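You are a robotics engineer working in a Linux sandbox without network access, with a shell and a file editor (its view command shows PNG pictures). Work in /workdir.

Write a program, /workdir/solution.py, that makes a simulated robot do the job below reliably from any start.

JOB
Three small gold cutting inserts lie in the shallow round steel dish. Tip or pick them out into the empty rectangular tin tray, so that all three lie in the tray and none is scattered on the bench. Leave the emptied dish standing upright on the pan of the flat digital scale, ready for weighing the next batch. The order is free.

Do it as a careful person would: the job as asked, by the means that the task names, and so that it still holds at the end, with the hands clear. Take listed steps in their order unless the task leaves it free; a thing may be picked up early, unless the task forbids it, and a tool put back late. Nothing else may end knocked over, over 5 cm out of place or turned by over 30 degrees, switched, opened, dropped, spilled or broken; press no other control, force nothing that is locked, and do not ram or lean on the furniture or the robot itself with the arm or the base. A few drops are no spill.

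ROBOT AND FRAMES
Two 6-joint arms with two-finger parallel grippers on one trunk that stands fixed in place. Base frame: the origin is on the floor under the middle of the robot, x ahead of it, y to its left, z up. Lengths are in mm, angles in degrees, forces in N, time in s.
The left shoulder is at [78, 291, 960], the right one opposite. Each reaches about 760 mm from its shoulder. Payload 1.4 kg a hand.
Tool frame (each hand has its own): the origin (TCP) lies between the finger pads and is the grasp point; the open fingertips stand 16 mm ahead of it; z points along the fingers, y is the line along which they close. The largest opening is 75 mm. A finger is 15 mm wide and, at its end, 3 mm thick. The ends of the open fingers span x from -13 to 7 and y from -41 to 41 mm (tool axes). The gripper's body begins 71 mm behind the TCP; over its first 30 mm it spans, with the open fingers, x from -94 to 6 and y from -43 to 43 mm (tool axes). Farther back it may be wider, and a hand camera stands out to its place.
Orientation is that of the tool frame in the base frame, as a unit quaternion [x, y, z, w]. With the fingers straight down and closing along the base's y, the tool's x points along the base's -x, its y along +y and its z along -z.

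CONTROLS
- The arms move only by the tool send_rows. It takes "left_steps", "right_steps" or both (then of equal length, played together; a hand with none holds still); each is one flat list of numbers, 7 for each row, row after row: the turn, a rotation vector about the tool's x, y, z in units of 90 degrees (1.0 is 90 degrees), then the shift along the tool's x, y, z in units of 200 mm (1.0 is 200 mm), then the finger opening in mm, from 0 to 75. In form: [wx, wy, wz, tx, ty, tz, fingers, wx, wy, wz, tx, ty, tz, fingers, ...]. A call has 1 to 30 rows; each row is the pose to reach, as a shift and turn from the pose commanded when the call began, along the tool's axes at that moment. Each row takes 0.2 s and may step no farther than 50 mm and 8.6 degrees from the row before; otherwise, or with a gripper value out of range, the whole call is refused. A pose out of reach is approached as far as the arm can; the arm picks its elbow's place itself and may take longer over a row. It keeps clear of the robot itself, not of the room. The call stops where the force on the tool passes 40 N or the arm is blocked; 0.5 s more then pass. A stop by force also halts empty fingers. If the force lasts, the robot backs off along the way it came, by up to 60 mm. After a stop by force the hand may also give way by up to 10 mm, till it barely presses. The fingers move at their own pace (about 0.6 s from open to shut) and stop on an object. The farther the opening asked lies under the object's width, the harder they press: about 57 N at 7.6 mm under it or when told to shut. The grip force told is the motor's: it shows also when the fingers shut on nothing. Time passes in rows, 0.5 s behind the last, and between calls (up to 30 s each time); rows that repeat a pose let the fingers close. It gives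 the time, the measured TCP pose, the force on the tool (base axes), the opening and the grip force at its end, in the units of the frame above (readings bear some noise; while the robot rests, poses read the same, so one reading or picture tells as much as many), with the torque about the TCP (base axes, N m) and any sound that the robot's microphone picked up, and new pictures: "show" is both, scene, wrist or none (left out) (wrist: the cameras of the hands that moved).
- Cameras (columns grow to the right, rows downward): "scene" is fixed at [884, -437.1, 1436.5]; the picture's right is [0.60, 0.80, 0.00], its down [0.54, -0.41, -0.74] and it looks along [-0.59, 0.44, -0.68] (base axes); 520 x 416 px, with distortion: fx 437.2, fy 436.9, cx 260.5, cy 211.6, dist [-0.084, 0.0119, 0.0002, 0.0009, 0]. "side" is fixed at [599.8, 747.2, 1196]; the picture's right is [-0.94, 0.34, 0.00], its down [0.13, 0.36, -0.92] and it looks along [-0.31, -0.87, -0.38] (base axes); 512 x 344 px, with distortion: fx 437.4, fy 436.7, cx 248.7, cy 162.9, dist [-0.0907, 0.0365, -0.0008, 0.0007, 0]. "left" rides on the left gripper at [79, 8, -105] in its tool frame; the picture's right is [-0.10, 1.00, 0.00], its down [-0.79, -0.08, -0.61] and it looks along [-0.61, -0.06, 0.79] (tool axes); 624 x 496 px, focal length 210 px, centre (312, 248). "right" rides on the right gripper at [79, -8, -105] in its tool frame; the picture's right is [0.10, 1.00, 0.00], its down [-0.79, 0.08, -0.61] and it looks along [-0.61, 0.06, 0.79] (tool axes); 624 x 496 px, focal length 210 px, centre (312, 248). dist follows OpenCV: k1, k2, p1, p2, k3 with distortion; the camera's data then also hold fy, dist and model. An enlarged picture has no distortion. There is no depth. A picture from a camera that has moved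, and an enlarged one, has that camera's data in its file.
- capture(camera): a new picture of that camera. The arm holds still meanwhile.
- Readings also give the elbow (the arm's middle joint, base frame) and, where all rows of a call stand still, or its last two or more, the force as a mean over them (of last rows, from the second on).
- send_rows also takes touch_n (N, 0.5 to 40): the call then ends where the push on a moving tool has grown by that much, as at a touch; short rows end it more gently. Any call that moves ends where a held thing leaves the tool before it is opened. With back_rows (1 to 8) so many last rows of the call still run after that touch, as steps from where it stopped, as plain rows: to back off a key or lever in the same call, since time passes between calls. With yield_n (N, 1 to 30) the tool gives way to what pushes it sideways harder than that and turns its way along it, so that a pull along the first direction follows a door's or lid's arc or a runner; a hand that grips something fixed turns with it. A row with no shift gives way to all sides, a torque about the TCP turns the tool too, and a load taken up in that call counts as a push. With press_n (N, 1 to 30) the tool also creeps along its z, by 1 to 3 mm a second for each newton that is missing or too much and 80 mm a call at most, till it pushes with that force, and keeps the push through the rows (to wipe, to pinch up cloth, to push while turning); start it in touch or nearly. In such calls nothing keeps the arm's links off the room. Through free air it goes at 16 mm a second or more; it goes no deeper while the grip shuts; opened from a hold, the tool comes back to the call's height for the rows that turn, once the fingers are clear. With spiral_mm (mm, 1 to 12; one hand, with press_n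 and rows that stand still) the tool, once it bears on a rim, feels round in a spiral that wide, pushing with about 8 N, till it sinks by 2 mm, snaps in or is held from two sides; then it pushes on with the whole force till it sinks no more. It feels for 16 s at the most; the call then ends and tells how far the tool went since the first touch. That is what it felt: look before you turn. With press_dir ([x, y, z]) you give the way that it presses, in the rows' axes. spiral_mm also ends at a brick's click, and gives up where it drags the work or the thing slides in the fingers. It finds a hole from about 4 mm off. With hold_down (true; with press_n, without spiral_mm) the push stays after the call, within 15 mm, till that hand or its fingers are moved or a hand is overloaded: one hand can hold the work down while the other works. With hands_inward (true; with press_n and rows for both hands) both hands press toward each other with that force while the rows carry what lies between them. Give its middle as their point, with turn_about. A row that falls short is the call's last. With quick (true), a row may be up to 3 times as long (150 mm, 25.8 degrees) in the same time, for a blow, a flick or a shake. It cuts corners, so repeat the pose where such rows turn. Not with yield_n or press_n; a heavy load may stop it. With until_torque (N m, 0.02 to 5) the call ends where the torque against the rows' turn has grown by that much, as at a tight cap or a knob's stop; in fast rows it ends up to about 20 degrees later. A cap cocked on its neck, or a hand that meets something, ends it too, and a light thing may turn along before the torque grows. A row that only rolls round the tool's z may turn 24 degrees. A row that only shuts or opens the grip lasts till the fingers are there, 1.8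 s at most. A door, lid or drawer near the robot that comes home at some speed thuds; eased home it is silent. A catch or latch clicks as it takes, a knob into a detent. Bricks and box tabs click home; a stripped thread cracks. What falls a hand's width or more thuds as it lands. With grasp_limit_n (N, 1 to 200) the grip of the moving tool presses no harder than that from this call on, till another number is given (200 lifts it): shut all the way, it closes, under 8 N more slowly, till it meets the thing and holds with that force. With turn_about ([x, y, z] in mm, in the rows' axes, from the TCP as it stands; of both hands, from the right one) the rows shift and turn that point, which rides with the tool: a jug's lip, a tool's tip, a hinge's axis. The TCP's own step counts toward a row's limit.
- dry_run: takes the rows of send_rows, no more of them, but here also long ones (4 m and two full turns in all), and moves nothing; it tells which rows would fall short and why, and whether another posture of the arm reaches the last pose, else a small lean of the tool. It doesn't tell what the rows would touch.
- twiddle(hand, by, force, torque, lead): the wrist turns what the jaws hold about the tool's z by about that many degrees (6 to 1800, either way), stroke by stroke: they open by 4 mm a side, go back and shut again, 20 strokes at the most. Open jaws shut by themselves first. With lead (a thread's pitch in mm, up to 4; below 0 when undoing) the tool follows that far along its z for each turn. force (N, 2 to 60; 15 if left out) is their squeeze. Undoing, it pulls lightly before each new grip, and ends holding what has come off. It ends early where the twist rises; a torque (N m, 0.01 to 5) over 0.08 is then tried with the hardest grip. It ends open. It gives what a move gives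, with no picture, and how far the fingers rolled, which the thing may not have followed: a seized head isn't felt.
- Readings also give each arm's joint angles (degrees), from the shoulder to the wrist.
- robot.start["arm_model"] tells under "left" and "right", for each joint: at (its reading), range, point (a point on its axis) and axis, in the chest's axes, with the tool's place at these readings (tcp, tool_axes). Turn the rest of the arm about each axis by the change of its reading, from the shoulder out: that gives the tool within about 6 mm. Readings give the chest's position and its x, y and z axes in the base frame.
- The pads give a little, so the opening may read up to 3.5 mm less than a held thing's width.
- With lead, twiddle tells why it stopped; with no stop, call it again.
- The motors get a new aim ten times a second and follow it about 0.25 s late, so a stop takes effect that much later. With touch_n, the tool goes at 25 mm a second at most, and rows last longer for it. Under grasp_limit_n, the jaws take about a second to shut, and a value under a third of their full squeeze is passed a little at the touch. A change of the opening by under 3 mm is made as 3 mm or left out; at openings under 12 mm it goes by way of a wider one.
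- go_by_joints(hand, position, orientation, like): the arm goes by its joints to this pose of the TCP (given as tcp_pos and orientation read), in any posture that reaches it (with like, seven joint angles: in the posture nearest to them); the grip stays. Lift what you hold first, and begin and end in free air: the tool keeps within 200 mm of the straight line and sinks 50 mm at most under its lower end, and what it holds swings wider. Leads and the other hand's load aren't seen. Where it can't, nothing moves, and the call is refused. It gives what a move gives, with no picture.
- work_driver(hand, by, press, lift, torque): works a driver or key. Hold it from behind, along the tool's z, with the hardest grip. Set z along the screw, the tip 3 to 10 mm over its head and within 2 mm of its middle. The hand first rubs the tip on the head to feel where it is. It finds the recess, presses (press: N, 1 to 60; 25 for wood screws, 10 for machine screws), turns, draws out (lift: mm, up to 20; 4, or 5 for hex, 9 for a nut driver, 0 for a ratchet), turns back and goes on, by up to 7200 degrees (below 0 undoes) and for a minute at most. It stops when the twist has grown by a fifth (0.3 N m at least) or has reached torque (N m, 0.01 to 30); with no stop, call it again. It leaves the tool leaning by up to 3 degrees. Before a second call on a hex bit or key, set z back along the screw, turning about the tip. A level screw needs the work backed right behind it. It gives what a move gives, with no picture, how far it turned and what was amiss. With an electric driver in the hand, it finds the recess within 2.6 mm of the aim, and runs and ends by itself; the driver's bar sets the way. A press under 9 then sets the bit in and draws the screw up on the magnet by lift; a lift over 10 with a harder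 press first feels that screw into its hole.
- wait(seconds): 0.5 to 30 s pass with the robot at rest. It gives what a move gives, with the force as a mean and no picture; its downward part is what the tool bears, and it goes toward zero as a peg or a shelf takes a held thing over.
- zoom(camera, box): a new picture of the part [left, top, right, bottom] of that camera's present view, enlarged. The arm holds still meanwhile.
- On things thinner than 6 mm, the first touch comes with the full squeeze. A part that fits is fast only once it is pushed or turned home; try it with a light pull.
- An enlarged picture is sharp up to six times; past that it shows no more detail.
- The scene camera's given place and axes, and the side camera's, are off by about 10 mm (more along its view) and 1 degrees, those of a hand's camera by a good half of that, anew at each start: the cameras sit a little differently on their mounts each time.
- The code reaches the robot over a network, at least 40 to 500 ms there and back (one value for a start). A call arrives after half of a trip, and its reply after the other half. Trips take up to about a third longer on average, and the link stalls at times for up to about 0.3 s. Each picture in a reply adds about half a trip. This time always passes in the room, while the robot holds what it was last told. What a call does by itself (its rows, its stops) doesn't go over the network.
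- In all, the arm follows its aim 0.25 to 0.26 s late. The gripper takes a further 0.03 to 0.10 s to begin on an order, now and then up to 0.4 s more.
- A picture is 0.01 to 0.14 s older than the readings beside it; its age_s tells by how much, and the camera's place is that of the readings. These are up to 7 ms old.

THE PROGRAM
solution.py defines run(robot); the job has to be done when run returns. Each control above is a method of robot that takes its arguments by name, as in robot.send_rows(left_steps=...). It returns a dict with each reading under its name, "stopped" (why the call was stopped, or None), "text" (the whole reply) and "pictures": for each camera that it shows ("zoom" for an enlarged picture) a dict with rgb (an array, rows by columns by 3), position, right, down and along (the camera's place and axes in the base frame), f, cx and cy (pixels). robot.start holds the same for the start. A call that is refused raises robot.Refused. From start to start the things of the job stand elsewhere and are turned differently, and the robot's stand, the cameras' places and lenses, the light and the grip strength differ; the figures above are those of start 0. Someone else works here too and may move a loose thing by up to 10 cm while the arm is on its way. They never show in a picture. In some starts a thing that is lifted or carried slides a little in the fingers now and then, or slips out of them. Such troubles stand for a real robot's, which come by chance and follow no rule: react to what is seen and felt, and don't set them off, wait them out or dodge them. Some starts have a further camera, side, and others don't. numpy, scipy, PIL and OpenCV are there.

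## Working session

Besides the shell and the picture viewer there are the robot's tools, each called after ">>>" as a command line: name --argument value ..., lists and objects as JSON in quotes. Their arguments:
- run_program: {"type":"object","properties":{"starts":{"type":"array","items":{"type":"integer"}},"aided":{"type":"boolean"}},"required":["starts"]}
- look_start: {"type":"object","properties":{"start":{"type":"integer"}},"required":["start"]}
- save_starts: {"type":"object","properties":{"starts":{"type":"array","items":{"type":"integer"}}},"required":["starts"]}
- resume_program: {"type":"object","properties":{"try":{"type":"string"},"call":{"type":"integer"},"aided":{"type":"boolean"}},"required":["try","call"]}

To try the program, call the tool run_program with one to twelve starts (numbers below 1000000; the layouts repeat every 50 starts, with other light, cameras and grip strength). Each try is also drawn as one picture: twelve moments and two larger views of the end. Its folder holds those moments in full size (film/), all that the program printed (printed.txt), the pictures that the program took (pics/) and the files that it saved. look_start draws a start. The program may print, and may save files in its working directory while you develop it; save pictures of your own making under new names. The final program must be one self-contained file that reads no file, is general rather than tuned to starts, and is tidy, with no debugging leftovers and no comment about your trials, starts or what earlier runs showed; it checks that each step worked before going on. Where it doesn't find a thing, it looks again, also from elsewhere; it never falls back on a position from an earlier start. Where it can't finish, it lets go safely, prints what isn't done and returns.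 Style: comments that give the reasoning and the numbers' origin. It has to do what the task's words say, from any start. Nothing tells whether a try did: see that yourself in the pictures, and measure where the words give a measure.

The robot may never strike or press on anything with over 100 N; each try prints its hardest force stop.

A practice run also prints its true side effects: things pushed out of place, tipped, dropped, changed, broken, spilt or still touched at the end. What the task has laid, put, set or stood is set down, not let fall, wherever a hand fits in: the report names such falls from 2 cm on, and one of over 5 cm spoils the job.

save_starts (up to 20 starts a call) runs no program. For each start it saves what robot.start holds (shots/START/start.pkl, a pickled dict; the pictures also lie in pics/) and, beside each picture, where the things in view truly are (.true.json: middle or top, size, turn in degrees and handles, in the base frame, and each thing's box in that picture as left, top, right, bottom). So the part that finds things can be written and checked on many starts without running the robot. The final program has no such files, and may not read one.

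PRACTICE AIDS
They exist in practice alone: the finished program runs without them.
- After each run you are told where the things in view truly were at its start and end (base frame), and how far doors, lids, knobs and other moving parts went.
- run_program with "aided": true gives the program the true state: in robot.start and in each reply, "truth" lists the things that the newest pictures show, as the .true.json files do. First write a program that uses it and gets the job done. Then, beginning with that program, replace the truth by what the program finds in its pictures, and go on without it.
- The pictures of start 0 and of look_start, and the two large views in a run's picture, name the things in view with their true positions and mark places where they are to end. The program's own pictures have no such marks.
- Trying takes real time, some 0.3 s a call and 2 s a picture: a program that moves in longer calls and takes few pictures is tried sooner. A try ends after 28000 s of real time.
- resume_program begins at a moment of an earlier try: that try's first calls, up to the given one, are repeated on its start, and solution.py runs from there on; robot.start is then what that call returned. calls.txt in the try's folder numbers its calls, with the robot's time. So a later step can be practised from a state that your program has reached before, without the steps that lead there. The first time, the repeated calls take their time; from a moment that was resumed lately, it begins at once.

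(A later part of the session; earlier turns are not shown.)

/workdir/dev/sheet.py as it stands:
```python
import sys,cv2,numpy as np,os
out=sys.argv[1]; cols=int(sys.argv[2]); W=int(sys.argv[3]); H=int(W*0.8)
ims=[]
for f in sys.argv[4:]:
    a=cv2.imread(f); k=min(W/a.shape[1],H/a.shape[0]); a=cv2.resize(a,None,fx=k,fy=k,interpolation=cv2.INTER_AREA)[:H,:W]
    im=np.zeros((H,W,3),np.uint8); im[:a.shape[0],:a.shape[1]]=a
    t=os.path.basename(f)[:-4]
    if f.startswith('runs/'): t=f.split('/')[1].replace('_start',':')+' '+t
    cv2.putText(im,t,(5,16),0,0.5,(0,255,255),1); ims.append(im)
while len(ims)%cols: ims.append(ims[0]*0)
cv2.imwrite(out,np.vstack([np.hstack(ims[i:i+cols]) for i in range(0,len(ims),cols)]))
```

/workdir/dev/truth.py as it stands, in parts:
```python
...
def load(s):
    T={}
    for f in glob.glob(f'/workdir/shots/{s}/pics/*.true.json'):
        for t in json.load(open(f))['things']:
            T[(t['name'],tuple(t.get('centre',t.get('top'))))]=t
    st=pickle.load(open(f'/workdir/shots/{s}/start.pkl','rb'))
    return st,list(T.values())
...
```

```bash
cd /workdir; cut -c1-190 runs/005_start1/printed.txt | head -62; echo; grep -v '^dn' runs/005_start7/printed.txt | cut -c1-190
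```

```text
 cmd [300. 300. 980.] err [ 0.2 -0.7  0.5] dq [ 0.3  0.3 -0.4  0.5  0.3  0.5] F [5.3 0.8 2.6] w 75.0 0.1 None 
sv_tray cmd [ 500.9 -225.8  945.5] err [-0.5 -1.   3.4] dq [-0.1 -0.2 -0.5  0.6  0.1  0. ] F [-12.1  -1.4  -3.3] w 60.0 0.1 None 
sv_dish cmd [480.9  -4.4 945.2] err [4.1 2.1 7.2] dq [-0.1 -1.8  2.  -2.2 -0.1  0.1] F [2.6 1.2 1.7] w 60.0 0.1 None 
lean 24
hover cmd [510.8  47.  854.6] err [ 3.5 -3.5  2.1] dq [-0.5  0.2 -0.6  0.4  0.3  0.1] F [-8.3 -6.5 -1.1] w 34.0 0.0 None 
dn cmd [508.3  49.5 846.6] err [  0.1  -4.8 -10.5] dq [-0.3  1.5 -0.9  0.8  0.1 -0.1] F [13.5  9.   0.7] w 34.0 0.1 None 
dn cmd [510.2  51.3 838.6] err [-0.5 -4.6 -4.1] dq [-0.3 -0.   0.6  0.1  0.1 -0.1] F [ 6.6  3.1 -0.7] w 34.0 0.0 None 
TOUCH [513.8  51.5 819.8]
close cmd [510.2  51.3 838.6] err [ 1.2 -1.5 -0. ] dq [-0.2  0.1 -0.2  0.2  0.  -0.1] F [3.3 2.8 1.4] w 0.0 28.6 None 
IK! 4 2.728767427319415 17.063064816505452 [ 37.4  69.7  19.1  67.5  84.9 -11.6]
IK! 5 6.74056814491684 17.063064816505452 [ 37.4  68.7  19.1  68.6  84.9 -11.6]
IK! 6 9.684601406102372 17.06306481650546 [ 37.4  67.6  19.1  69.5  84.9 -11.6]
lift cmd [510.2  51.3 900.6] err [  0.5  -2.3 -24.3] dq [-0.2  2.4  0.  -2.5 -0.1 -0.1] F [-5.7 -4.4 -0.3] w 0.0 29.4 None ["right hand out of reach, approached as far as the arm can: row 4 
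tray cmd [ 585.5 -230.9  860. ] err [  6.5   2.6 -15.4] dq [ 0.1 -0.3  4.6 -6.3 -0.4 -0.2] F [-3.4 -0.3  2.8] w 0.0 29.3 None 
dn cmd [ 580.6 -232.9  852. ] err [ -3.7   2.5 -31.5] dq [ 0.2  1.4  4.4 -5.  -0.4 -0.1] F [6.3 1.2 0.7] w 0.0 29.2 None 
dn cmd [ 586.9 -233.4  844. ] err [  1.    4.1 -21. ] dq [ 0.3  0.3  4.3 -5.4 -0.4  0.1] F [-10.4  -0.9   1. ] w 0.0 29.1 None 
TOUCH [ 593.5 -228.4  808. ]
open cmd [ 586.9 -233.4  844. ] err [  1.2   4.  -20.9] dq [ 0.3  0.3  4.2 -5.4 -0.4  0.1] F [-4.1 -0.8  0.3] w 30.0 0.0 None 
up cmd [ 586.9 -233.4  924. ] err [ -1.3   3.  -27.3] dq [  0.2  -5.1  16.1 -11.5  -0.4   0.2] F [-7.4 -0.4 -2. ] w 30.0 0.1 None 
lean 20
hover cmd [511.5   3.8 855. ] err [  7.3 -18.1 -13.5] dq [-1.5 -2.6  8.2 -6.1  1.9  0.1] F [-6.9 -8.2  2.8] w 34.2 0.9 None 
dn cmd [506.   16.8 847. ] err [ 12.2 -28.6  -7.8] dq [-1.8 -2.8  7.1 -4.3  4.5 -0.7] F [ -7.5 -10.4   3.8] w 34.4 1.8 None 
dn cmd [500.7  28.5 839. ] err [ 17.  -38.5  -1.4] dq [-2.3 -2.9  6.  -2.7  6.2 -1.2] F [ -7.5 -12.5   5.6] w 34.5 2.8 None 
dn cmd [495.6  39.3 831. ] err [  4.2  -6.  -13.4] dq [-0.1 -1.5  6.1 -5.3  2.2 -0.3] F [-2.9 -3.   2.5] w 33.9 0.1 None 
dn cmd [503.4  19.  828. ] err [ -0.8  10.  -10.4] dq [ 0.8 -0.6  4.  -5.2 -0.3  0.6] F [6.4 6.3 4.9] w 34.0 0.5 None 
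dn cmd [509.4   1.1 825. ] err [-4.7 24.8 -7.8] dq [ 1.6 -0.3  3.  -5.7 -2.7  1.3] F [6.2 7.1 5.4] w 34.3 1.5 None 
TOUCH [508.3  31.2 802.5]
close cmd [509.4   1.1 825. ] err [-2.5 18.8 -8.1] dq [ 1.  -0.8  4.1 -6.2 -2.5  0.7] F [-3.9  0.   3.9] w 11.4 17.4 None 
lift cmd [509.4   1.1 887. ] err [ -1.8   3.2 -23.6] dq [ 0.2 -2.9 11.2 -9.  -0.7  0.2] F [-0.4 -0.6 -0.2] w 11.4 16.9 None 
tray cmd [ 553.6 -216.9  860. ] err [ -4.1   0.  -30.9] dq [-0.1  1.5  4.5 -5.3 -0.5 -0.5] F [3.9 0.  0.9] w 11.4 16.9 None 
dn cmd [ 556.6 -217.   852. ] err [ -4.7   0.8 -23.3] dq [ 0.   0.3  4.8 -5.  -0.5 -0.3] F [-11.1  -1.8   0.6] w 11.4 16.3 None 
dn cmd [ 557.8 -217.6  844. ] err [ -4.2   1.3 -22.9] dq [ 0.1  0.7  4.1 -4.6 -0.4 -0.2] F [-9.4 -1.8  1. ] w 11.4 17.5 None 
dn cmd [ 557.9 -218.1  836. ] err [  0.2   2.1 -20. ] dq [ 0.1  0.9  3.1 -4.5 -0.4 -0.2] F [-2.3 -0.4  1.5] w 11.4 17.0 None 
dn cmd [ 554.7 -218.9  828. ] err [ -0.2   2.2 -21.9] dq [ 0.1  1.4  2.7 -4.4 -0.4 -0.2] F [-1.5  0.2  0.8] w 11.4 17.4 None 
dn cmd [ 554.  -219.1  825. ] err [  0.6   2.5 -19.7] dq [ 0.1  1.3  2.3 -4.1 -0.4 -0.1] F [4.  0.7 3.3] w 11.4 16.4 None 
dn cmd [ 553.2 -219.5  822. ] err [  1.5   2.8 -17. ] dq [ 0.1  1.3  1.8 -3.5 -0.4 -0.1] F [4.6 1.  3.8] w 11.4 17.3 None 
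TOUCH [ 560.2 -215.6  790. ]
open cmd [ 553.2 -219.5  822. ] err [  2.2   0.3 -16.9] dq [ 0.   1.2  1.8 -3.7 -0.  -0.1] F [ 1.8 -0.2  3.2] w 30.2 0.1 None 
up cmd [ 553.2 -219.5  902. ] err [ -2.5  -1.3 -35.8] dq [-0.1  1.2  5.8 -6.  -0.  -0.1] F [-4.6 -1.  -2.5] w 30.4 0.1 None 
lean 28
hover cmd [549.2  24.2 854.1] err [  1.4  -5.  -26.5] dq [-0.1 -2.4 10.9 -8.7  1.3 -0.2] F [ 0.7  1.  -0.9] w 34.4 0.4 None 
dn cmd [548.   27.9 846.1] err [  2.8  -5.2 -20.5] dq [-0.3 -2.3  9.4 -7.7  1.  -0.3] F [5.1 2.9 2.5] w 34.4 0.7 None 
dn cmd [546.6  29.1 838.1] err [  5.3  -5.4 -16.5] dq [-0.4 -1.8  7.6 -6.8  1.1 -0.3] F [9.7 4.2 3.3] w 34.4 0.8 None 
dn cmd [544.4  29.6 835.1] err [  7.6  -5.6 -13.6] dq [-0.5 -1.3  6.1 -6.3  1.1 -0.4] F [8.9 4.2 4.2] w 34.4 0.8 None 
dn cmd [542.1  29.9 832.1] err [  9.8  -5.6 -11.2] dq [-0.6 -1.1  5.4 -6.2  1.3 -0.5] F [7.  3.3 4.4] w 34.5 1.2 None 
dn cmd [539.7  29.9 829.1] err [12.4 -5.6 -8.4] dq [-0.7 -0.8  4.2 -5.8  1.4 -0.7] F [11.4  5.1  5.4] w 34.5 0.7 None 
dn cmd [537.1  29.9 826.1] err [14.7 -5.2 -5.9] dq [-0.8 -0.7  3.4 -5.5  1.4 -0.7] F [7.6 1.6 4.8] w 34.5 0.4 None 
dn cmd [534.6  29.6 823.1] err [16.7 -4.6 -2.6] dq [-0.8 -0.9  3.5 -6.   1.6 -0.8] F [9.7 3.3 4.3] w 34.5 0.9 None 
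dn cmd [532.4  29.  820.1] err [18.8 -4.  -0.2] dq [-0.9 -0.7  2.5 -5.6  1.5 -0.9] F [7.4 1.7 7.2] w 34.5 1.0 None 
dn cmd [530.2  28.5 817.1] err [20.8 -3.5  2.8] dq [-0.9 -0.6  1.7 -5.3  1.5 -1. ] F [6.2 2.9 7.6] w 34.6 1.0 None 
dn cmd [528.1  27.8 814.1] err [22.4 -2.9  5.9] dq [-1.  -0.7  1.4 -5.4  1.5 -1. ] F [9.1 3.1 7.4] w 34.6 1.6 None 
dn cmd [526.3  27.3 811.1] err [23.9 -2.7  8.5] dq [-1.1 -0.9  1.4 -5.7  1.4 -1.1] F [5.3 0.9 8.8] w 34.6 1.1 None 
dn cmd [524.6  26.8 808.1] err [25.3 -2.5 11.4] dq [-1.  -1.1  1.2 -5.5  1.4 -1. ] F [ 5.4 -0.2  8.3] w 34.6 2.1 None 
dn cmd [523.   26.6 805.1] err [26.7 -2.3 14.2] dq [-1.1 -1.2  1.  -5.5  1.4 -1.1] F [ 4.1 -0.4 10.4] w 34.8 2.2 None 
dn cmd [521.6  26.3 802.1] err [27.9 -1.8 16.9] dq [-1.2 -1.2  0.3 -5.   1.4 -1.1] F [ 4.3 -2.1 10.9] w 34.8 1.9 None 
dn cmd [520.3  25.9 799.1] err [29.3 -1.1 19.9] dq [-1.2 -1.1 -0.5 -4.4  1.4 -1.1] F [ 5.6 -1.4 11. ] w 34.8 2.1 None 
dn cmd [518.9  25.2 796.1] err [30.3 -0.5 23. ] dq [-1.2 -1.7  0.1 -5.   1.4 -1.1] F [ 4.4 -1.4 11.7] w 34.9 2.7 None 
dn cmd [517.7  24.6 793.1] err [31.6 -0.  25.6] dq [-1.3 -1.5 -0.8 -4.4  1.4 -1.1] F [ 5.3  0.6 12.9] w 34.8 2.6 None 
dn cmd [516.4  24.1 790.1] err [32.7  0.5 28.4] dq [-1.3 -1.7 -0.9 -4.3  1.4 -1.2] F [ 3.3 -0.7 13.7] w 34.9 2.8 None 
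dn cmd [515.3  23.5 787.1] err [33.3  1.1 31.6] dq [-1.3 -2.2 -0.6 -4.7  1.4 -1.1] F [ 4.4 -1.1 14. ] w 34.9 2.9 None 
dn cmd [514.3  22.9 784.1] err [34.2  1.8 34.5] dq [-1.2 -2.4 -0.8 -4.5  1.4 -1.1] F [ 6.4 -1.  14.4] w 34.9 2.8 None 
dn cmd [513.5  22.1 781.1] err [35.   2.5 37.2] dq [-1.3 -2.5 -1.  -4.4  1.4 -1.1] F [ 1.9 -1.2 15.9] w 34.9 2.7 None 

 cmd [300. 300. 980.] err [1.4 0.2 0.3] dq [ 0.1  0.7 -0.8  0.5  0.2 -0. ] F [ 5.2 -1.8  2.6] w 75.0 0.1 None 
sv_tray cmd [ 370.2 -288.2  945.5] err [ 0.5 -1.   1.6] dq [-0.   0.3 -0.7  0.6  0.3  0.1] F [0.1 1.2 0.5] w 60.0 0.1 None 
sv_dish cmd [383.  -55.5 945.5] err [-0.6 -1.9  2.1] dq [-0.2 -0.7  0.6 -0.1  0.   0.3] F [-6.4 -4.5 -2.9] w 60.0 0.1 None 
lean 20
hover cmd [411.5  -2.2 855. ] err [1.2 0.4 5.3] dq [-0.  -0.4 -0.7  0.7  0.2  0.6] F [-4.8 -4.3  0.5] w 34.0 0.1 None 
TOUCH [415.4   2.4 791.6]
close cmd [408.5  -2.3 794. ] err [ 6.8  0.4 12.2] dq [-0.1 -1.3 -0.3  0.2  1.  -0. ] F [-0.2 -1.1  3.3] w 11.2 22.7 None 
lift cmd [408.5  -2.3 856. ] err [-0.8 -4.2 -8.5] dq [-0.   0.8  0.6 -0.3  0.9 -0. ] F [ 0.2 -0.3 -2.1] w 11.2 23.0 None 
tray cmd [ 451.1 -264.9  860. ] err [-1.6  1.7 -3.1] dq [ 0.3  0.4  0.2 -0.1  0.  -0.1] F [ 2.8  0.  -1. ] w 11.2 23.0 None 
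TOUCH [ 459.1 -264.2  780.2]
open cmd [ 447.9 -265.8  786. ] err [6.6 2.8 9.2] dq [ 0.2 -0.9 -0.9  0.5 -0.5 -0. ] F [0.5 0.7 4.9] w 30.3 0.1 None 
up cmd [ 447.9 -265.8  866. ] err [-2.3  1.3 -5.3] dq [-0.   0.6  0.3 -0.2 -0.5 -0. ] F [-0.4  0.2 -2.6] w 30.3 0.1 None 
lean 20
hover cmd [411.5 -46.2 855. ] err [ 1.3 -2.4  2. ] dq [-0.3 -0.5  0.3 -0.1  0.2  0.2] F [-5.6 -3.3 -1.2] w 34.2 0.0 None 
TOUCH [414.4 -42.5 791. ]
close cmd [409.3 -46.1 794. ] err [ 6.2  0.9 11.5] dq [-0.1 -1.3 -0.4  0.1  0.8 -0.1] F [1.1 0.3 3.5] w 11.2 21.2 None 
lift cmd [409.3 -46.1 856. ] err [-1.9 -4.3 -6.5] dq [-0.1  0.2  1.  -0.6  0.5 -0.1] F [ 0.3  0.6 -2.3] w 11.2 21.6 None 
tray cmd [ 423.5 -286.2  860. ] err [-0.7  0.5 -2. ] dq [ 0.1  0.3  0.1 -0.  -0.3 -0.4] F [ 6.8  1.4 -0.8] w 11.2 21.1 None 
TOUCH [ 431.  -285.6  780. ]
open cmd [ 421.3 -286.3  786. ] err [5.8 2.  9.4] dq [ 0.1 -1.4 -0.4  0.3 -0.6  0.1] F [-0.3 -0.1  3.8] w 30.3 0.0 None 
up cmd [ 421.3 -286.3  866. ] err [-3.   1.4 -5.6] dq [ 0.1  0.4  0.8 -0.6 -0.5  0. ] F [ 0.3  0.  -2.5] w 30.3 0.0 None 
lean 20
hover cmd [450.5 -24.2 855. ] err [-0.8 -1.2  2.5] dq [ 0.1 -0.9  1.  -0.6  0.5  0.3] F [-3.9 -3.2  0.4] w 34.3 0.1 None 
TOUCH [454.  -19.7 791.6]
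close cmd [448.3 -25.1 794. ] err [ 6.4  1.7 11.9] dq [ 0.  -1.2 -0.5  0.1  0.7 -0.1] F [-4.1 -3.1  3.4] w 11.2 22.0 None 
lift cmd [448.3 -25.1 856. ] err [-1.8 -3.6 -8.4] dq [-0.1  0.8  0.4  0.   0.3 -0.1] F [-3.7 -2.5 -3. ] w 11.2 22.2 None 
tray cmd [ 395.9 -307.4  860. ] err [-0.7 -0.7 -2.9] dq [-0.   0.6 -0.1  0.   0.1 -0.3] F [ 0.4  0.  -0.5] w 11.2 22.0 None 
TOUCH [ 403.4 -307.9  780. ]
open cmd [ 393.3 -307.6  786. ] err [6.  1.1 9.1] dq [ 0.1 -1.3 -0.7  0.8 -0.3 -0.1] F [-0.7  1.2  5.9] w 30.3 0.0 None 
up cmd [ 393.3 -307.6  866. ] err [-2.3  0.8 -3.6] dq [ 0.   0.4  0.2  0.2 -0.2 -0.1] F [ 0.8  0.5 -3.2] w 30.3 0.1 None 
sv_tray2 cmd [ 370.2 -288.2  945.5] err [-0.6 -1.8 -3.4] dq [-0.4  0.6  0.   0.1 -0.2 -0.2] F [ 0.9  0.  -2.7] w 60.2 0.0 None 
 cmd [ 300. -300.  980.] err [ 1.8 -1.  -0.7] dq [-0.3  0.2 -0.  -0.3 -0.2  0. ] F [3.9 0.2 1.8] w 60.2 0.1 None 
sv_scale cmd [376.4 193.9 945.5] err [-3.   1.3 -0.1] dq [-0.2 -0.5  0.6  0.2 -0.   0.4] F [-5.7  3.9 -1.8] w 60.0 0.0 None 
sv_dishL cmd [385.5  18.5 945.5] err [0.5 0.7 2.2] dq [-0.1 -0.6  0.3 -0.3  0.2  0.4] F [ 4.7 -3.2  3. ] w 60.0 0.1 None 
lean 20
rimhover cmd [466.7  42.3 862.7] err [-2.6  0.4  2.2] dq [ 0.2 -0.6  0.4  0.3  0.3  0.3] F [-4.5  2.2  1. ] w 36.0 0.1 None 
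rim cmd [469.4  41.8 842.5] err [ 0.6 -1.5  7.4] dq [ 0.2 -0.8 -0.2  0.4  0.3  0.2] F [ 0.  -0.4  1.7] w 36.0 0.0 None 
rim cmd [465.9  43.9 822.3] err [-0.2 -2.   6. ] dq [ 0.3 -0.7 -0.1  0.4  0.3  0.3] F [-1.1 -0.1  1. ] w 36.0 0.1 None 
rim cmd [466.9  44.3 811.7] err [ 0.1 -1.9  7.1] dq [ 0.3 -0.9 -0.2  0.5  0.4  0.3] F [-0.5  0.2  0.6] w 36.0 0.1 None 
close cmd [466.9  44.3 811.7] err [-3.1 -8.3 10.3] dq [ 0.3 -1.1 -0.1  0.4 -2.1  0.6] F [ 1.9 -0.3  2.9] w 4.2 60.2 None 
lift cmd [466.9  44.3 861.7] err [ -7.3   5.4 -22.3] dq [ 0.1  2.   1.3 -0.3  1.   0.1] F [-0.6 -0.9 -6.2] w 4.1 59.8 None 
overscale cmd [430.3 253.  866.2] err [ -3.1   6.  -11. ] dq [-0.   1.7 -0.2  0.5  2.  -0.5] F [ 0.9 -1.8 -2.2] w 4.1 60.3 None 
TOUCH [432.9 247.4 813.9]
open cmd [420.8 239.9 776.2] err [17.4  6.2 48.9] dq [-2.3 -6.2 -3.2  5.6 -2.9 -0.8] F [-1.5  1.1  6.7] w 18.4 0.1 stopped in row 1 (left hand): the force on the tool passed its limit at 61 
up cmd [420.8 239.9 846.2] err [ 9.1 11.2 34.9] dq [-2.2 -3.7 -3.3  4.6 -1.  -0.9] F [-0.8  0.5 -3.1] w 35.9 0.0 None 
sv_scale2 cmd [376.4 193.9 945.5] err [ 6.1 14.4 31.1] dq [-2.5 -2.3 -4.2  4.1  0.1 -1.5] F [-1.7  1.4 -3.1] w 59.8 0.1 None 
```

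View /workdir/runs/005_start1/film.png

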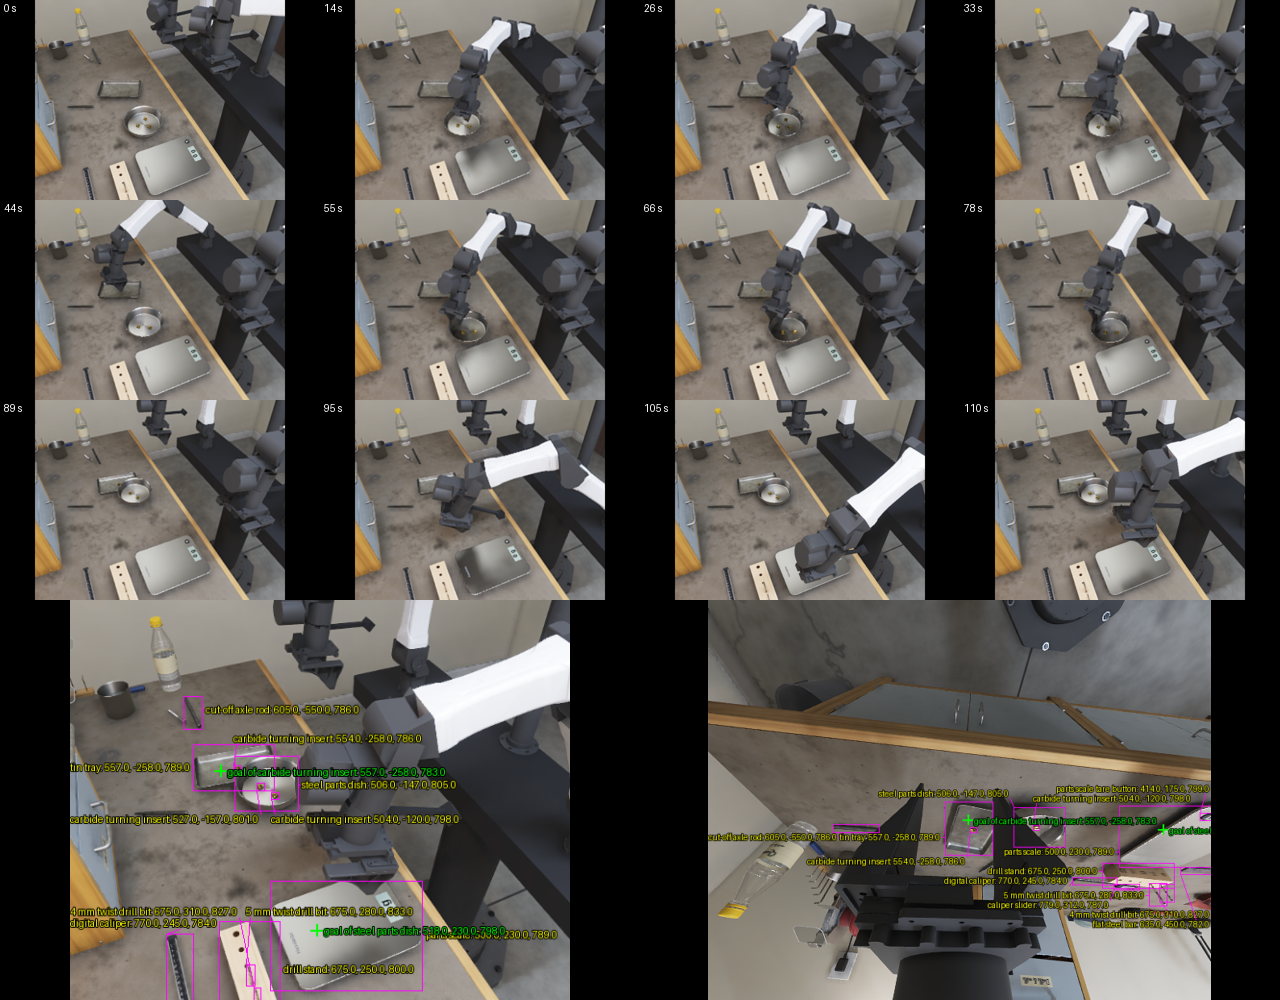

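```bash
cd /workdir; ls runs/005_start7/pics/*.png | grep -v 000_ | wc -l; python3 dev/sheet.py view/a.png 6 320 $(ls runs/005_start7/pics/*.png | grep -v 000_)
```

```text
37
```

View /workdir/view/a.png

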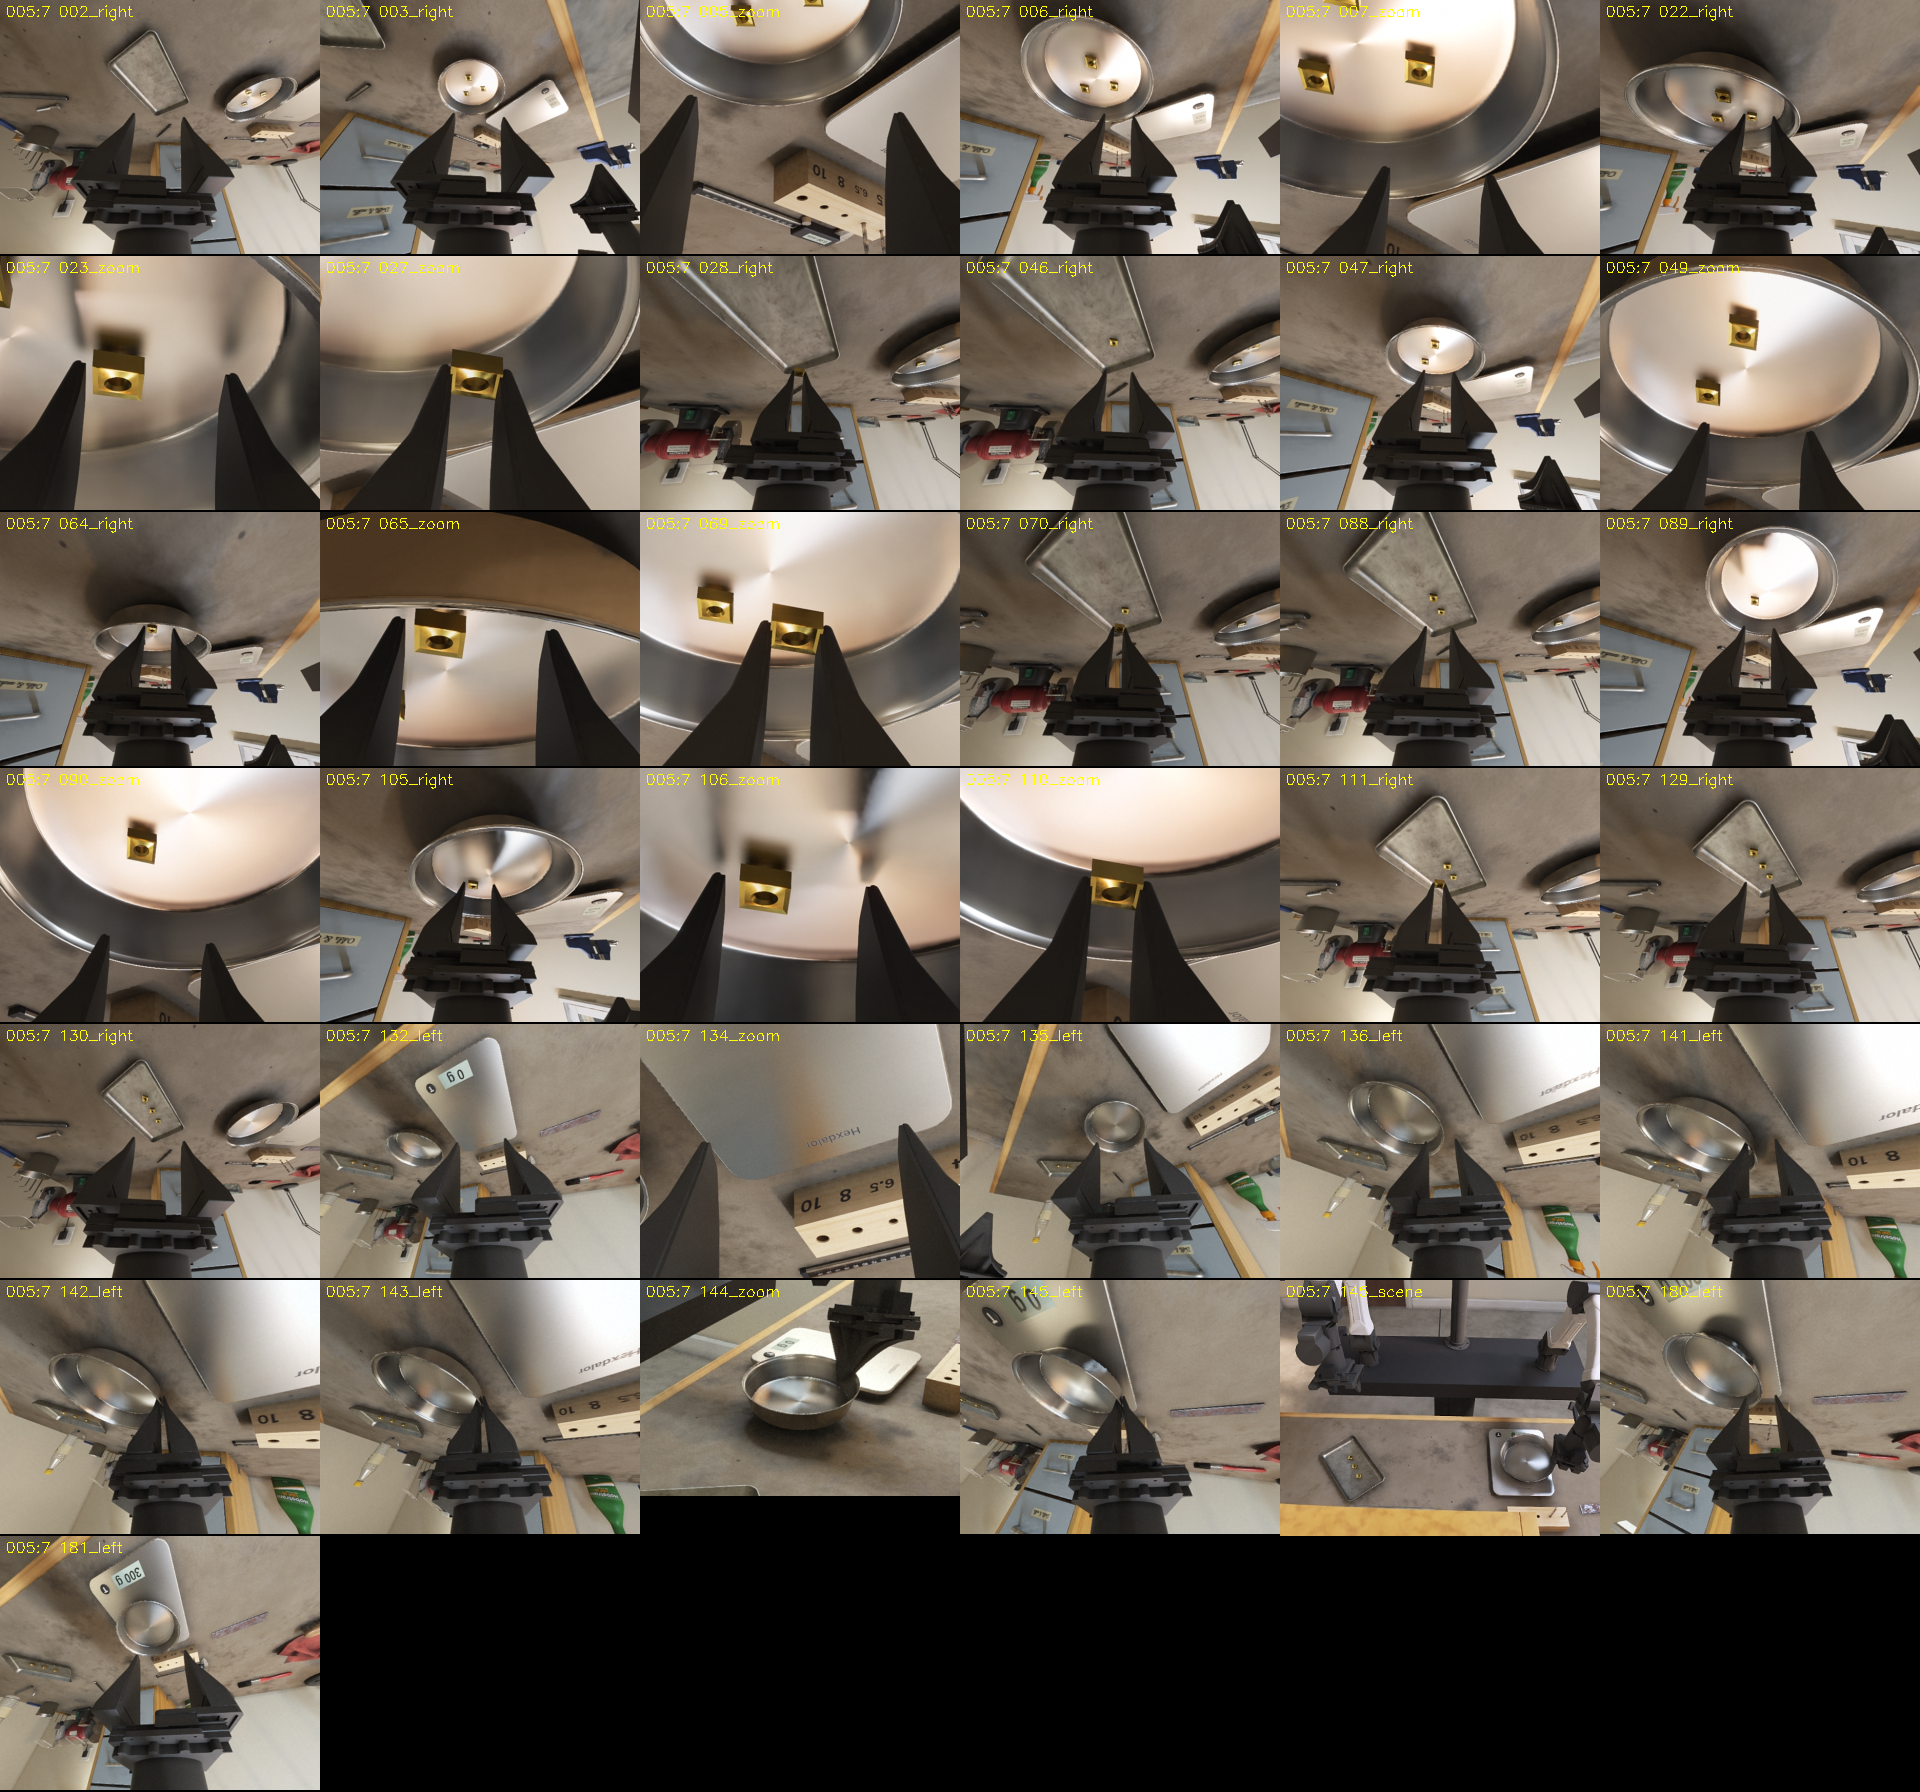

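```bash
cd /workdir; cat > dev/vis0.py <<'E'
import numpy as np, cv2, pickle
from scipy.spatial.transform import Rotation as Ro
from scipy.ndimage import map_coordinates
np.set_printoptions(precision=1,suppress=True,linewidth=200)
def rot(v): return Ro.from_rotvec(v,degrees=True).as_matrix()
class View:
    def __init__(s,pic):
        s.rgb=pic['rgb']; s.pos=np.array(pic['position'],float); s.A=np.array([pic['right'],pic['down'],pic['along']],float)
        s.f=np.array([pic['f'],pic.get('fy',pic['f'])]); s.c=np.array([pic['cx'],pic['cy']]); s.k=np.array(pic.get('dist',[0]*5),float)
    def project(s,P,pos=None,A=None):
        d=(P-(s.pos if pos is None else pos))@(s.A if A is None else A).T; z=np.maximum(d[...,2:],1); x=d[...,:2]/z
        r2=np.minimum((x*x).sum(-1,keepdims=True),1.5)
        return x*(1+s.k[0]*r2+s.k[1]*r2*r2)*s.f+s.c-0.5
    def plan(s,c,half,z,res):
        g=np.arange(-half,half+res/2,res); X,Y=np.meshgrid(c[0]+g,c[1]+g,indexing='ij')
        uv=s.project(np.stack([X,Y,np.full_like(X,z)],-1)).astype(np.float32)
        return cv2.remap(s.rgb,uv[...,0],uv[...,1],cv2.INTER_CUBIC)
def rrect(L,W,r,step=4):
    pts=[]
    for k,(a,b) in enumerate([(L/2,W/2),(W/2,L/2)]*2):
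        n=max(1,int(2*(b-r)/step)); s=[(a,t) for t in np.linspace(-(b-r),b-r,n,endpoint=False)] if b-r>0.1 else []
        m=max(1,int(r*np.pi/2/step)); s+=[(a-r+r*np.cos(t),b-r+r*np.sin(t)) for t in np.linspace(0,np.pi/2,m,endpoint=False)]
        pts+=list(np.array(s)@rot([0,0,90*k])[:2,:2].T)
    return np.array(pts)
def place(o,x,y,yaw,z): return np.c_[o@rot([0,0,yaw])[:2,:2].T+[x,y],np.full(len(o),z)]
E
python3 - <<'E'
import sys; sys.path.insert(0,'dev')
from vis0 import *
L=pickle.load(open('runs/005_start7/log.pkl','rb'))
out=[]
for tag,_,_,_,o in L:
    if tag in('sv_tray','sv_dish','hover','sv_scale','sv_dishL','rimhover') and o.get('pictures'):
        for c,p in o['pictures'].items():
            v=View(p); im=np.ascontiguousarray(v.rgb[:,:,::-1])
            for P in (place(rrect(148,148,74),430,-20,0,822),place(rrect(190,115,10),429,-286,-142,798),place(rrect(170,220,15),400,180,-90,798)):
                for u in v.project(P):
                    if abs(u).max()<2000: cv2.circle(im,tuple(int(a) for a in u),1,(0,0,255),-1)
            out.append(im[:300])
out=out[:3]+out[-3:]
cv2.imwrite('view/a.png',np.vstack([np.hstack(out[i:i+3]) for i in range(0,6,3)]))
E
```

```text
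(no output)
```

View /workdir/view/a.png

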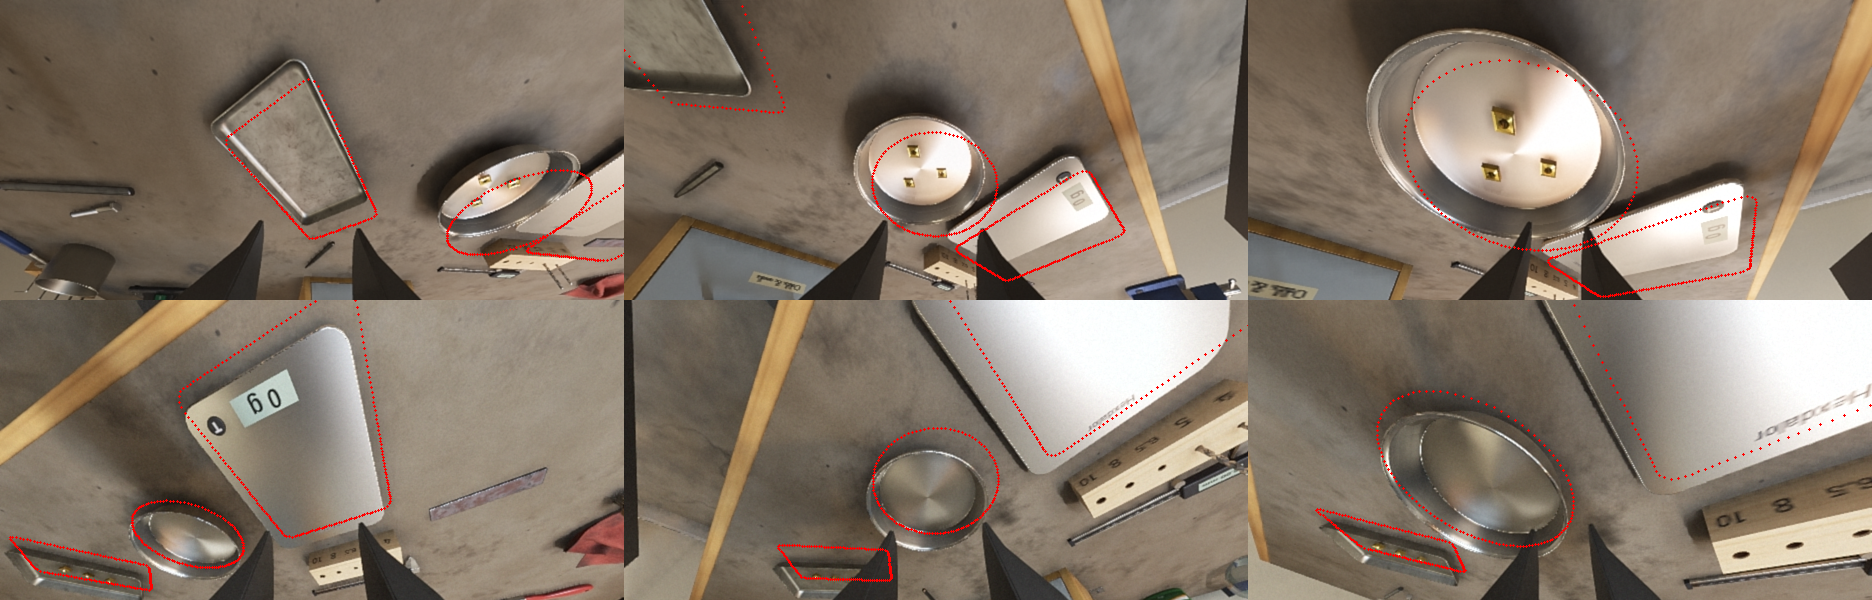

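```bash
cd /workdir; cat >> dev/vis0.py <<'E'
def grads(rgb,sig):
    L=np.log(cv2.GaussianBlur(rgb.astype(np.float32).mean(2),(0,0),sig)+12)
    return cv2.Sobel(L,cv2.CV_32F,1,0,ksize=3)/8,cv2.Sobel(L,cv2.CV_32F,0,1,ksize=3)/8
def samp(im,uv): return map_coordinates(im,[uv[...,1],uv[...,0]],order=1,mode='nearest')
def fit(G,model,x,sd,ok,Rs=(12,8,5,3,2,1.5)):
    x=np.array(x,float); x0=x.copy(); sd=np.array(sd,float)
    for R in Rs:
      for it in range(2):
        u,u2=model(x); t=u2-u; t/=np.linalg.norm(t,axis=1,keepdims=True)+1e-9; n=t[:,::-1]*[1,-1]
        m=ok(u); s=np.linspace(-R,R,int(4*R)+1); q=u[:,None]+s[None,:,None]*n[:,None]
        gx,gy=samp(G[0],q),samp(G[1],q); gn=np.abs(gx*n[:,:1]+gy*n[:,1:]); gt=np.abs(gx*t[:,:1]+gy*t[:,1:])
        e=np.maximum(gn-gt,0); e=e/(e+0.03)
        k=np.argmax(e*np.exp(-0.5*(s/R)**2),1); d=s[k]; w=e[np.arange(len(k)),k]*m
        J=np.stack([((model(x+np.eye(len(x))[i]*sd[i]*0.01)[0]-u)*n).sum(1)/0.01 for i in range(len(x))],1)
        dx=np.zeros(len(x))
        for _ in range(4):
            W=w/(1+((d-J@dx)/(0.35*R))**2)
            dx=np.linalg.solve(J.T@(J*W[:,None])+np.eye(len(x)),J.T@(W*d)-(x-x0)/sd)
        x+=dx*sd
    return x,(e[:,len(s)//2-1:len(s)//2+2].max(1)*m).sum()/max(m.sum(),1),m.mean()
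E
cat > dev/camfit.py <<'E'
import sys; sys.path.insert(0,'dev')
from vis0 import *
def truthmodel(T,names):
    S={'steel parts dish':(rrect(148,148,74),822),'tin tray':(rrect(190,115,12),798),'parts scale':(rrect(170,220,18),798)}
    P=[];Q=[]
    for t in T:
        if t['name'] in names and 'centre' in t:
            o,z=S[t['name']]; p=place(o,*t['centre'][:2],t['yaw'],z); P.append(p); Q.append(p+0.05*(np.roll(p,-1,0)-np.roll(p,1,0)))
    return np.vstack(P),np.vstack(Q)
def camfit(p,T,N=40):
    v=View(p); P,Q=truthmodel(T,['steel parts dish','tin tray','parts scale']); G=grads(v.rgb,1.0)
    def model(x):
        A=v.A@rot(x[3:]).T
        return v.project(P,v.pos+x[:3],A),v.project(Q,v.pos+x[:3],A)
    ok=lambda u:(u[:,0]>3)&(u[:,0]<620)&(u[:,1]>3)&((u[:,1]<215)|((abs(u[:,0]-312)>150)&(u[:,1]<300)))
    rng=np.random.default_rng(0); best=None
    for i in range(N):
        x0=rng.normal(size=6)*[5,5,5,2.5,2.5,2.5] if best is None or i<N//2 else best[0]+rng.normal(size=6)*[3,3,3,1,1,1]
        r=fit(G,model,x0,[8,8,8,4,4,4],ok)
        if best is None or r[1]>best[1]: best=r
    im=np.ascontiguousarray(v.rgb[:,:,::-1])
    for u in model(best[0])[0]:
        if abs(u).max()<2000: cv2.circle(im,tuple(int(round(a)) for a in u),0,(0,0,255),-1)
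    return v,best,im
if __name__=='__main__':
    L=pickle.load(open(sys.argv[1]+'/log.pkl','rb')); out=[]
    for tag,_,_,_,o in L:
        if tag in('sv_tray','sv_dish','hover','sv_scale','sv_dishL','rimhover','sv_tray2','low') and o.get('pictures'):
            for c,p in o['pictures'].items():
                v,(x,sc,fr),im=camfit(p,o['truth']); R=Ro.from_quat(o[c+'_orientation']).as_matrix()
                Rt=rot(x[3:]); tipp=np.array(o[c+'_tcp_pos'])+R@[0,0,16]
                print(tag,c,'dpos',x[:3],'drot',x[3:],'| tool axes: dpos',R.T@x[:3],'drot',R.T@x[3:],'tip err',R.T@(v.pos+x[:3]+Rt@(tipp-v.pos)-tipp),'%.2f %.2f'%(sc,fr)); out.append(im[:300])
    while len(out)%3: out.append(out[0]*0)
    cv2.imwrite('view/a.png',np.vstack([np.hstack(out[i:i+3]) for i in range(0,len(out),3)]))
E
time python3 dev/camfit.py runs/005_start7
```

```text
sv_tray right dpos [-6.6  2.1 -0.3] drot [ 3.  -4.6  0.4] | tool axes: dpos [ 6.4  2.3 -1.3] drot [-2.8 -4.7  0.3] tip err [-3.2  7.6 -8.7] 0.76 0.69
sv_dish right dpos [ 2.2  5.2 -2.4] drot [4.6 0.4 0.5] | tool axes: dpos [-4.1  2.9  3.5] drot [-3.9 -2.4  0.4] tip err [-9.2 10.3 -0.7] 0.84 0.46
hover right dpos [-1.8  3.7 -6.2] drot [ 4.9 -0.4  1.1] | tool axes: dpos [0.6 3.8 6.4] drot [-3.1 -4.  -0.1] tip err [-7.6 10.2 -0.1] 0.84 0.32Traceback (most recent call last):
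  File "/workdir/dev/camfit.py", line 30, in <module>
    v,(x,sc,fr),im=camfit(p,o['truth']); R=Ro.from_quat(o[c+'_orientation']).as_matrix()
                                                        ~^^^^^^^^^^^^^^^^^^
KeyError: 'right_orientation'

real	0m3.870s
user	0m3.968s
sys	0m0.080s
```

View /workdir/view/a.png

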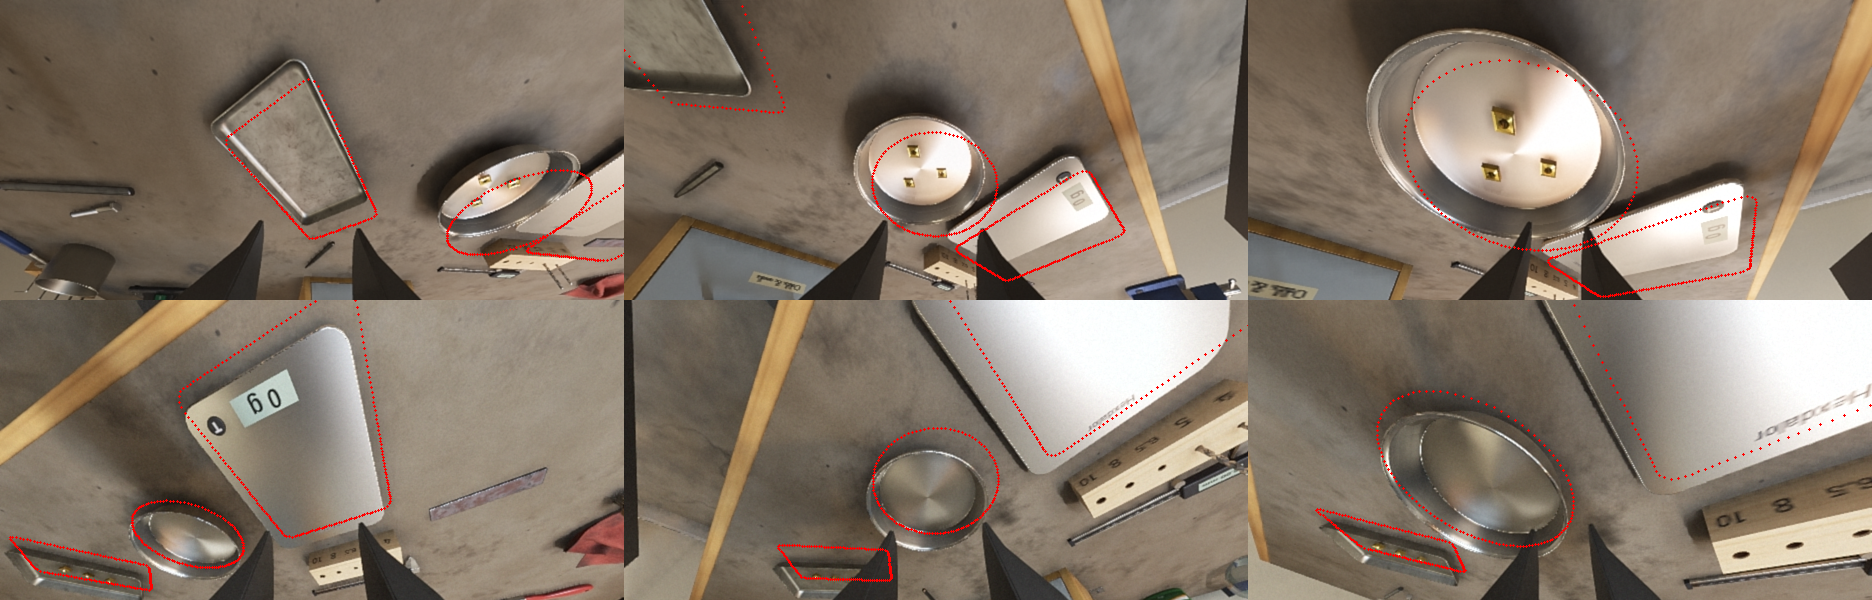

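```bash
cd /workdir; python3 - <<'E'
import re
s=open('dev/camfit.py').read()
s=s.replace("    for tag,_,_,_,o in L:\n","    for tag,_,_,_,o in L:\n        if 'right_orientation' in o: last=o\n        else: o={**last,**o}\n")
open('dev/camfit.py','w').write(s)
E
time python3 dev/camfit.py runs/005_start7
```

```text
sv_tray right dpos [-6.6  2.1 -0.3] drot [ 3.  -4.6  0.4] | tool axes: dpos [ 6.4  2.3 -1.3] drot [-2.8 -4.7  0.3] tip err [-3.2  7.6 -8.7] 0.76 0.69
sv_dish right dpos [ 2.2  5.2 -2.4] drot [4.6 0.4 0.5] | tool axes: dpos [-4.1  2.9  3.5] drot [-3.9 -2.4  0.4] tip err [-9.2 10.3 -0.7] 0.84 0.46
hover right dpos [-1.8  3.7 -6.2] drot [ 4.9 -0.4  1.1] | tool axes: dpos [0.6 3.8 6.4] drot [-3.1 -4.  -0.1] tip err [-7.6 10.2 -0.1] 0.84 0.32
low right dpos [-4.4  5.3 -2.5] drot [ 3.9 -0.1  0.9] | tool axes: dpos [-0.2  6.8  2.7] drot [-2.6 -3.   0. ] tip err [-6.4 12.2 -2.1] 0.71 0.26
hover right dpos [-12.6   4.4   0.1] drot [ 4.3 -3.4  0.3] | tool axes: dpos [ 4.4 12.5 -1.8] drot [-0.2 -5.5 -0.2] tip err [ -6.7  13.3 -10. ] 0.78 0.25
low right dpos [-3.6  2.6 -3. ] drot [ 4.5 -1.6  1.1] | tool axes: dpos [1.4 4.4 2.7] drot [-2.  -4.5 -0.4] tip err [-7.8  9.  -4.3] 0.74 0.12
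hover right dpos [-5.5  3.3 -5.9] drot [ 5.  -2.3  1.2] | tool axes: dpos [3.  6.4 5.1] drot [-1.8 -5.3 -0.6] tip err [-7.7 10.8 -3.1] 0.79 0.34
low right dpos [-3.9  3.3 -5.6] drot [ 4.8 -1.8  1.2] | tool axes: dpos [2.  5.2 5.2] drot [-2.  -4.9 -0.5] tip err [-7.8 10.  -2.3] 0.73 0.28
sv_tray2 right dpos [-13.   -1.3   7.3] drot [ 2.2 -4.9 -0.3] | tool axes: dpos [ 11.   -0.8 -10.1] drot [-1.9 -5.   0.7] tip err [  0.8   2.  -17.7] 0.77 0.67
sv_scale left dpos [-5.3 13.9 -2.3] drot [-0.9  2.1  0.5] | tool axes: dpos [ 9.7 11.6  0. ] drot [ 1.3  1.7 -0.8] tip err [13.2  9.8  2.1] 0.72 0.70
sv_dishL left dpos [ 5.1 10.   4.2] drot [2.8 3.2 1.1] | tool axes: dpos [ 1.5 10.9 -4.8] drot [-0.4  4.2 -1. ] tip err [10.5 13.   0.7] 0.81 0.41
rimhover left dpos [ 0.1 10.9  1.7] drot [0.1 2.8 0.3] | tool axes: dpos [ 4.6  8.5 -5.3] drot [ 1.1  2.2 -1.2] tip err [ 9.2  7.6 -2.6] 0.70 0.45
real	0m13.012s
user	0m13.114s
sys	0m0.080s
```

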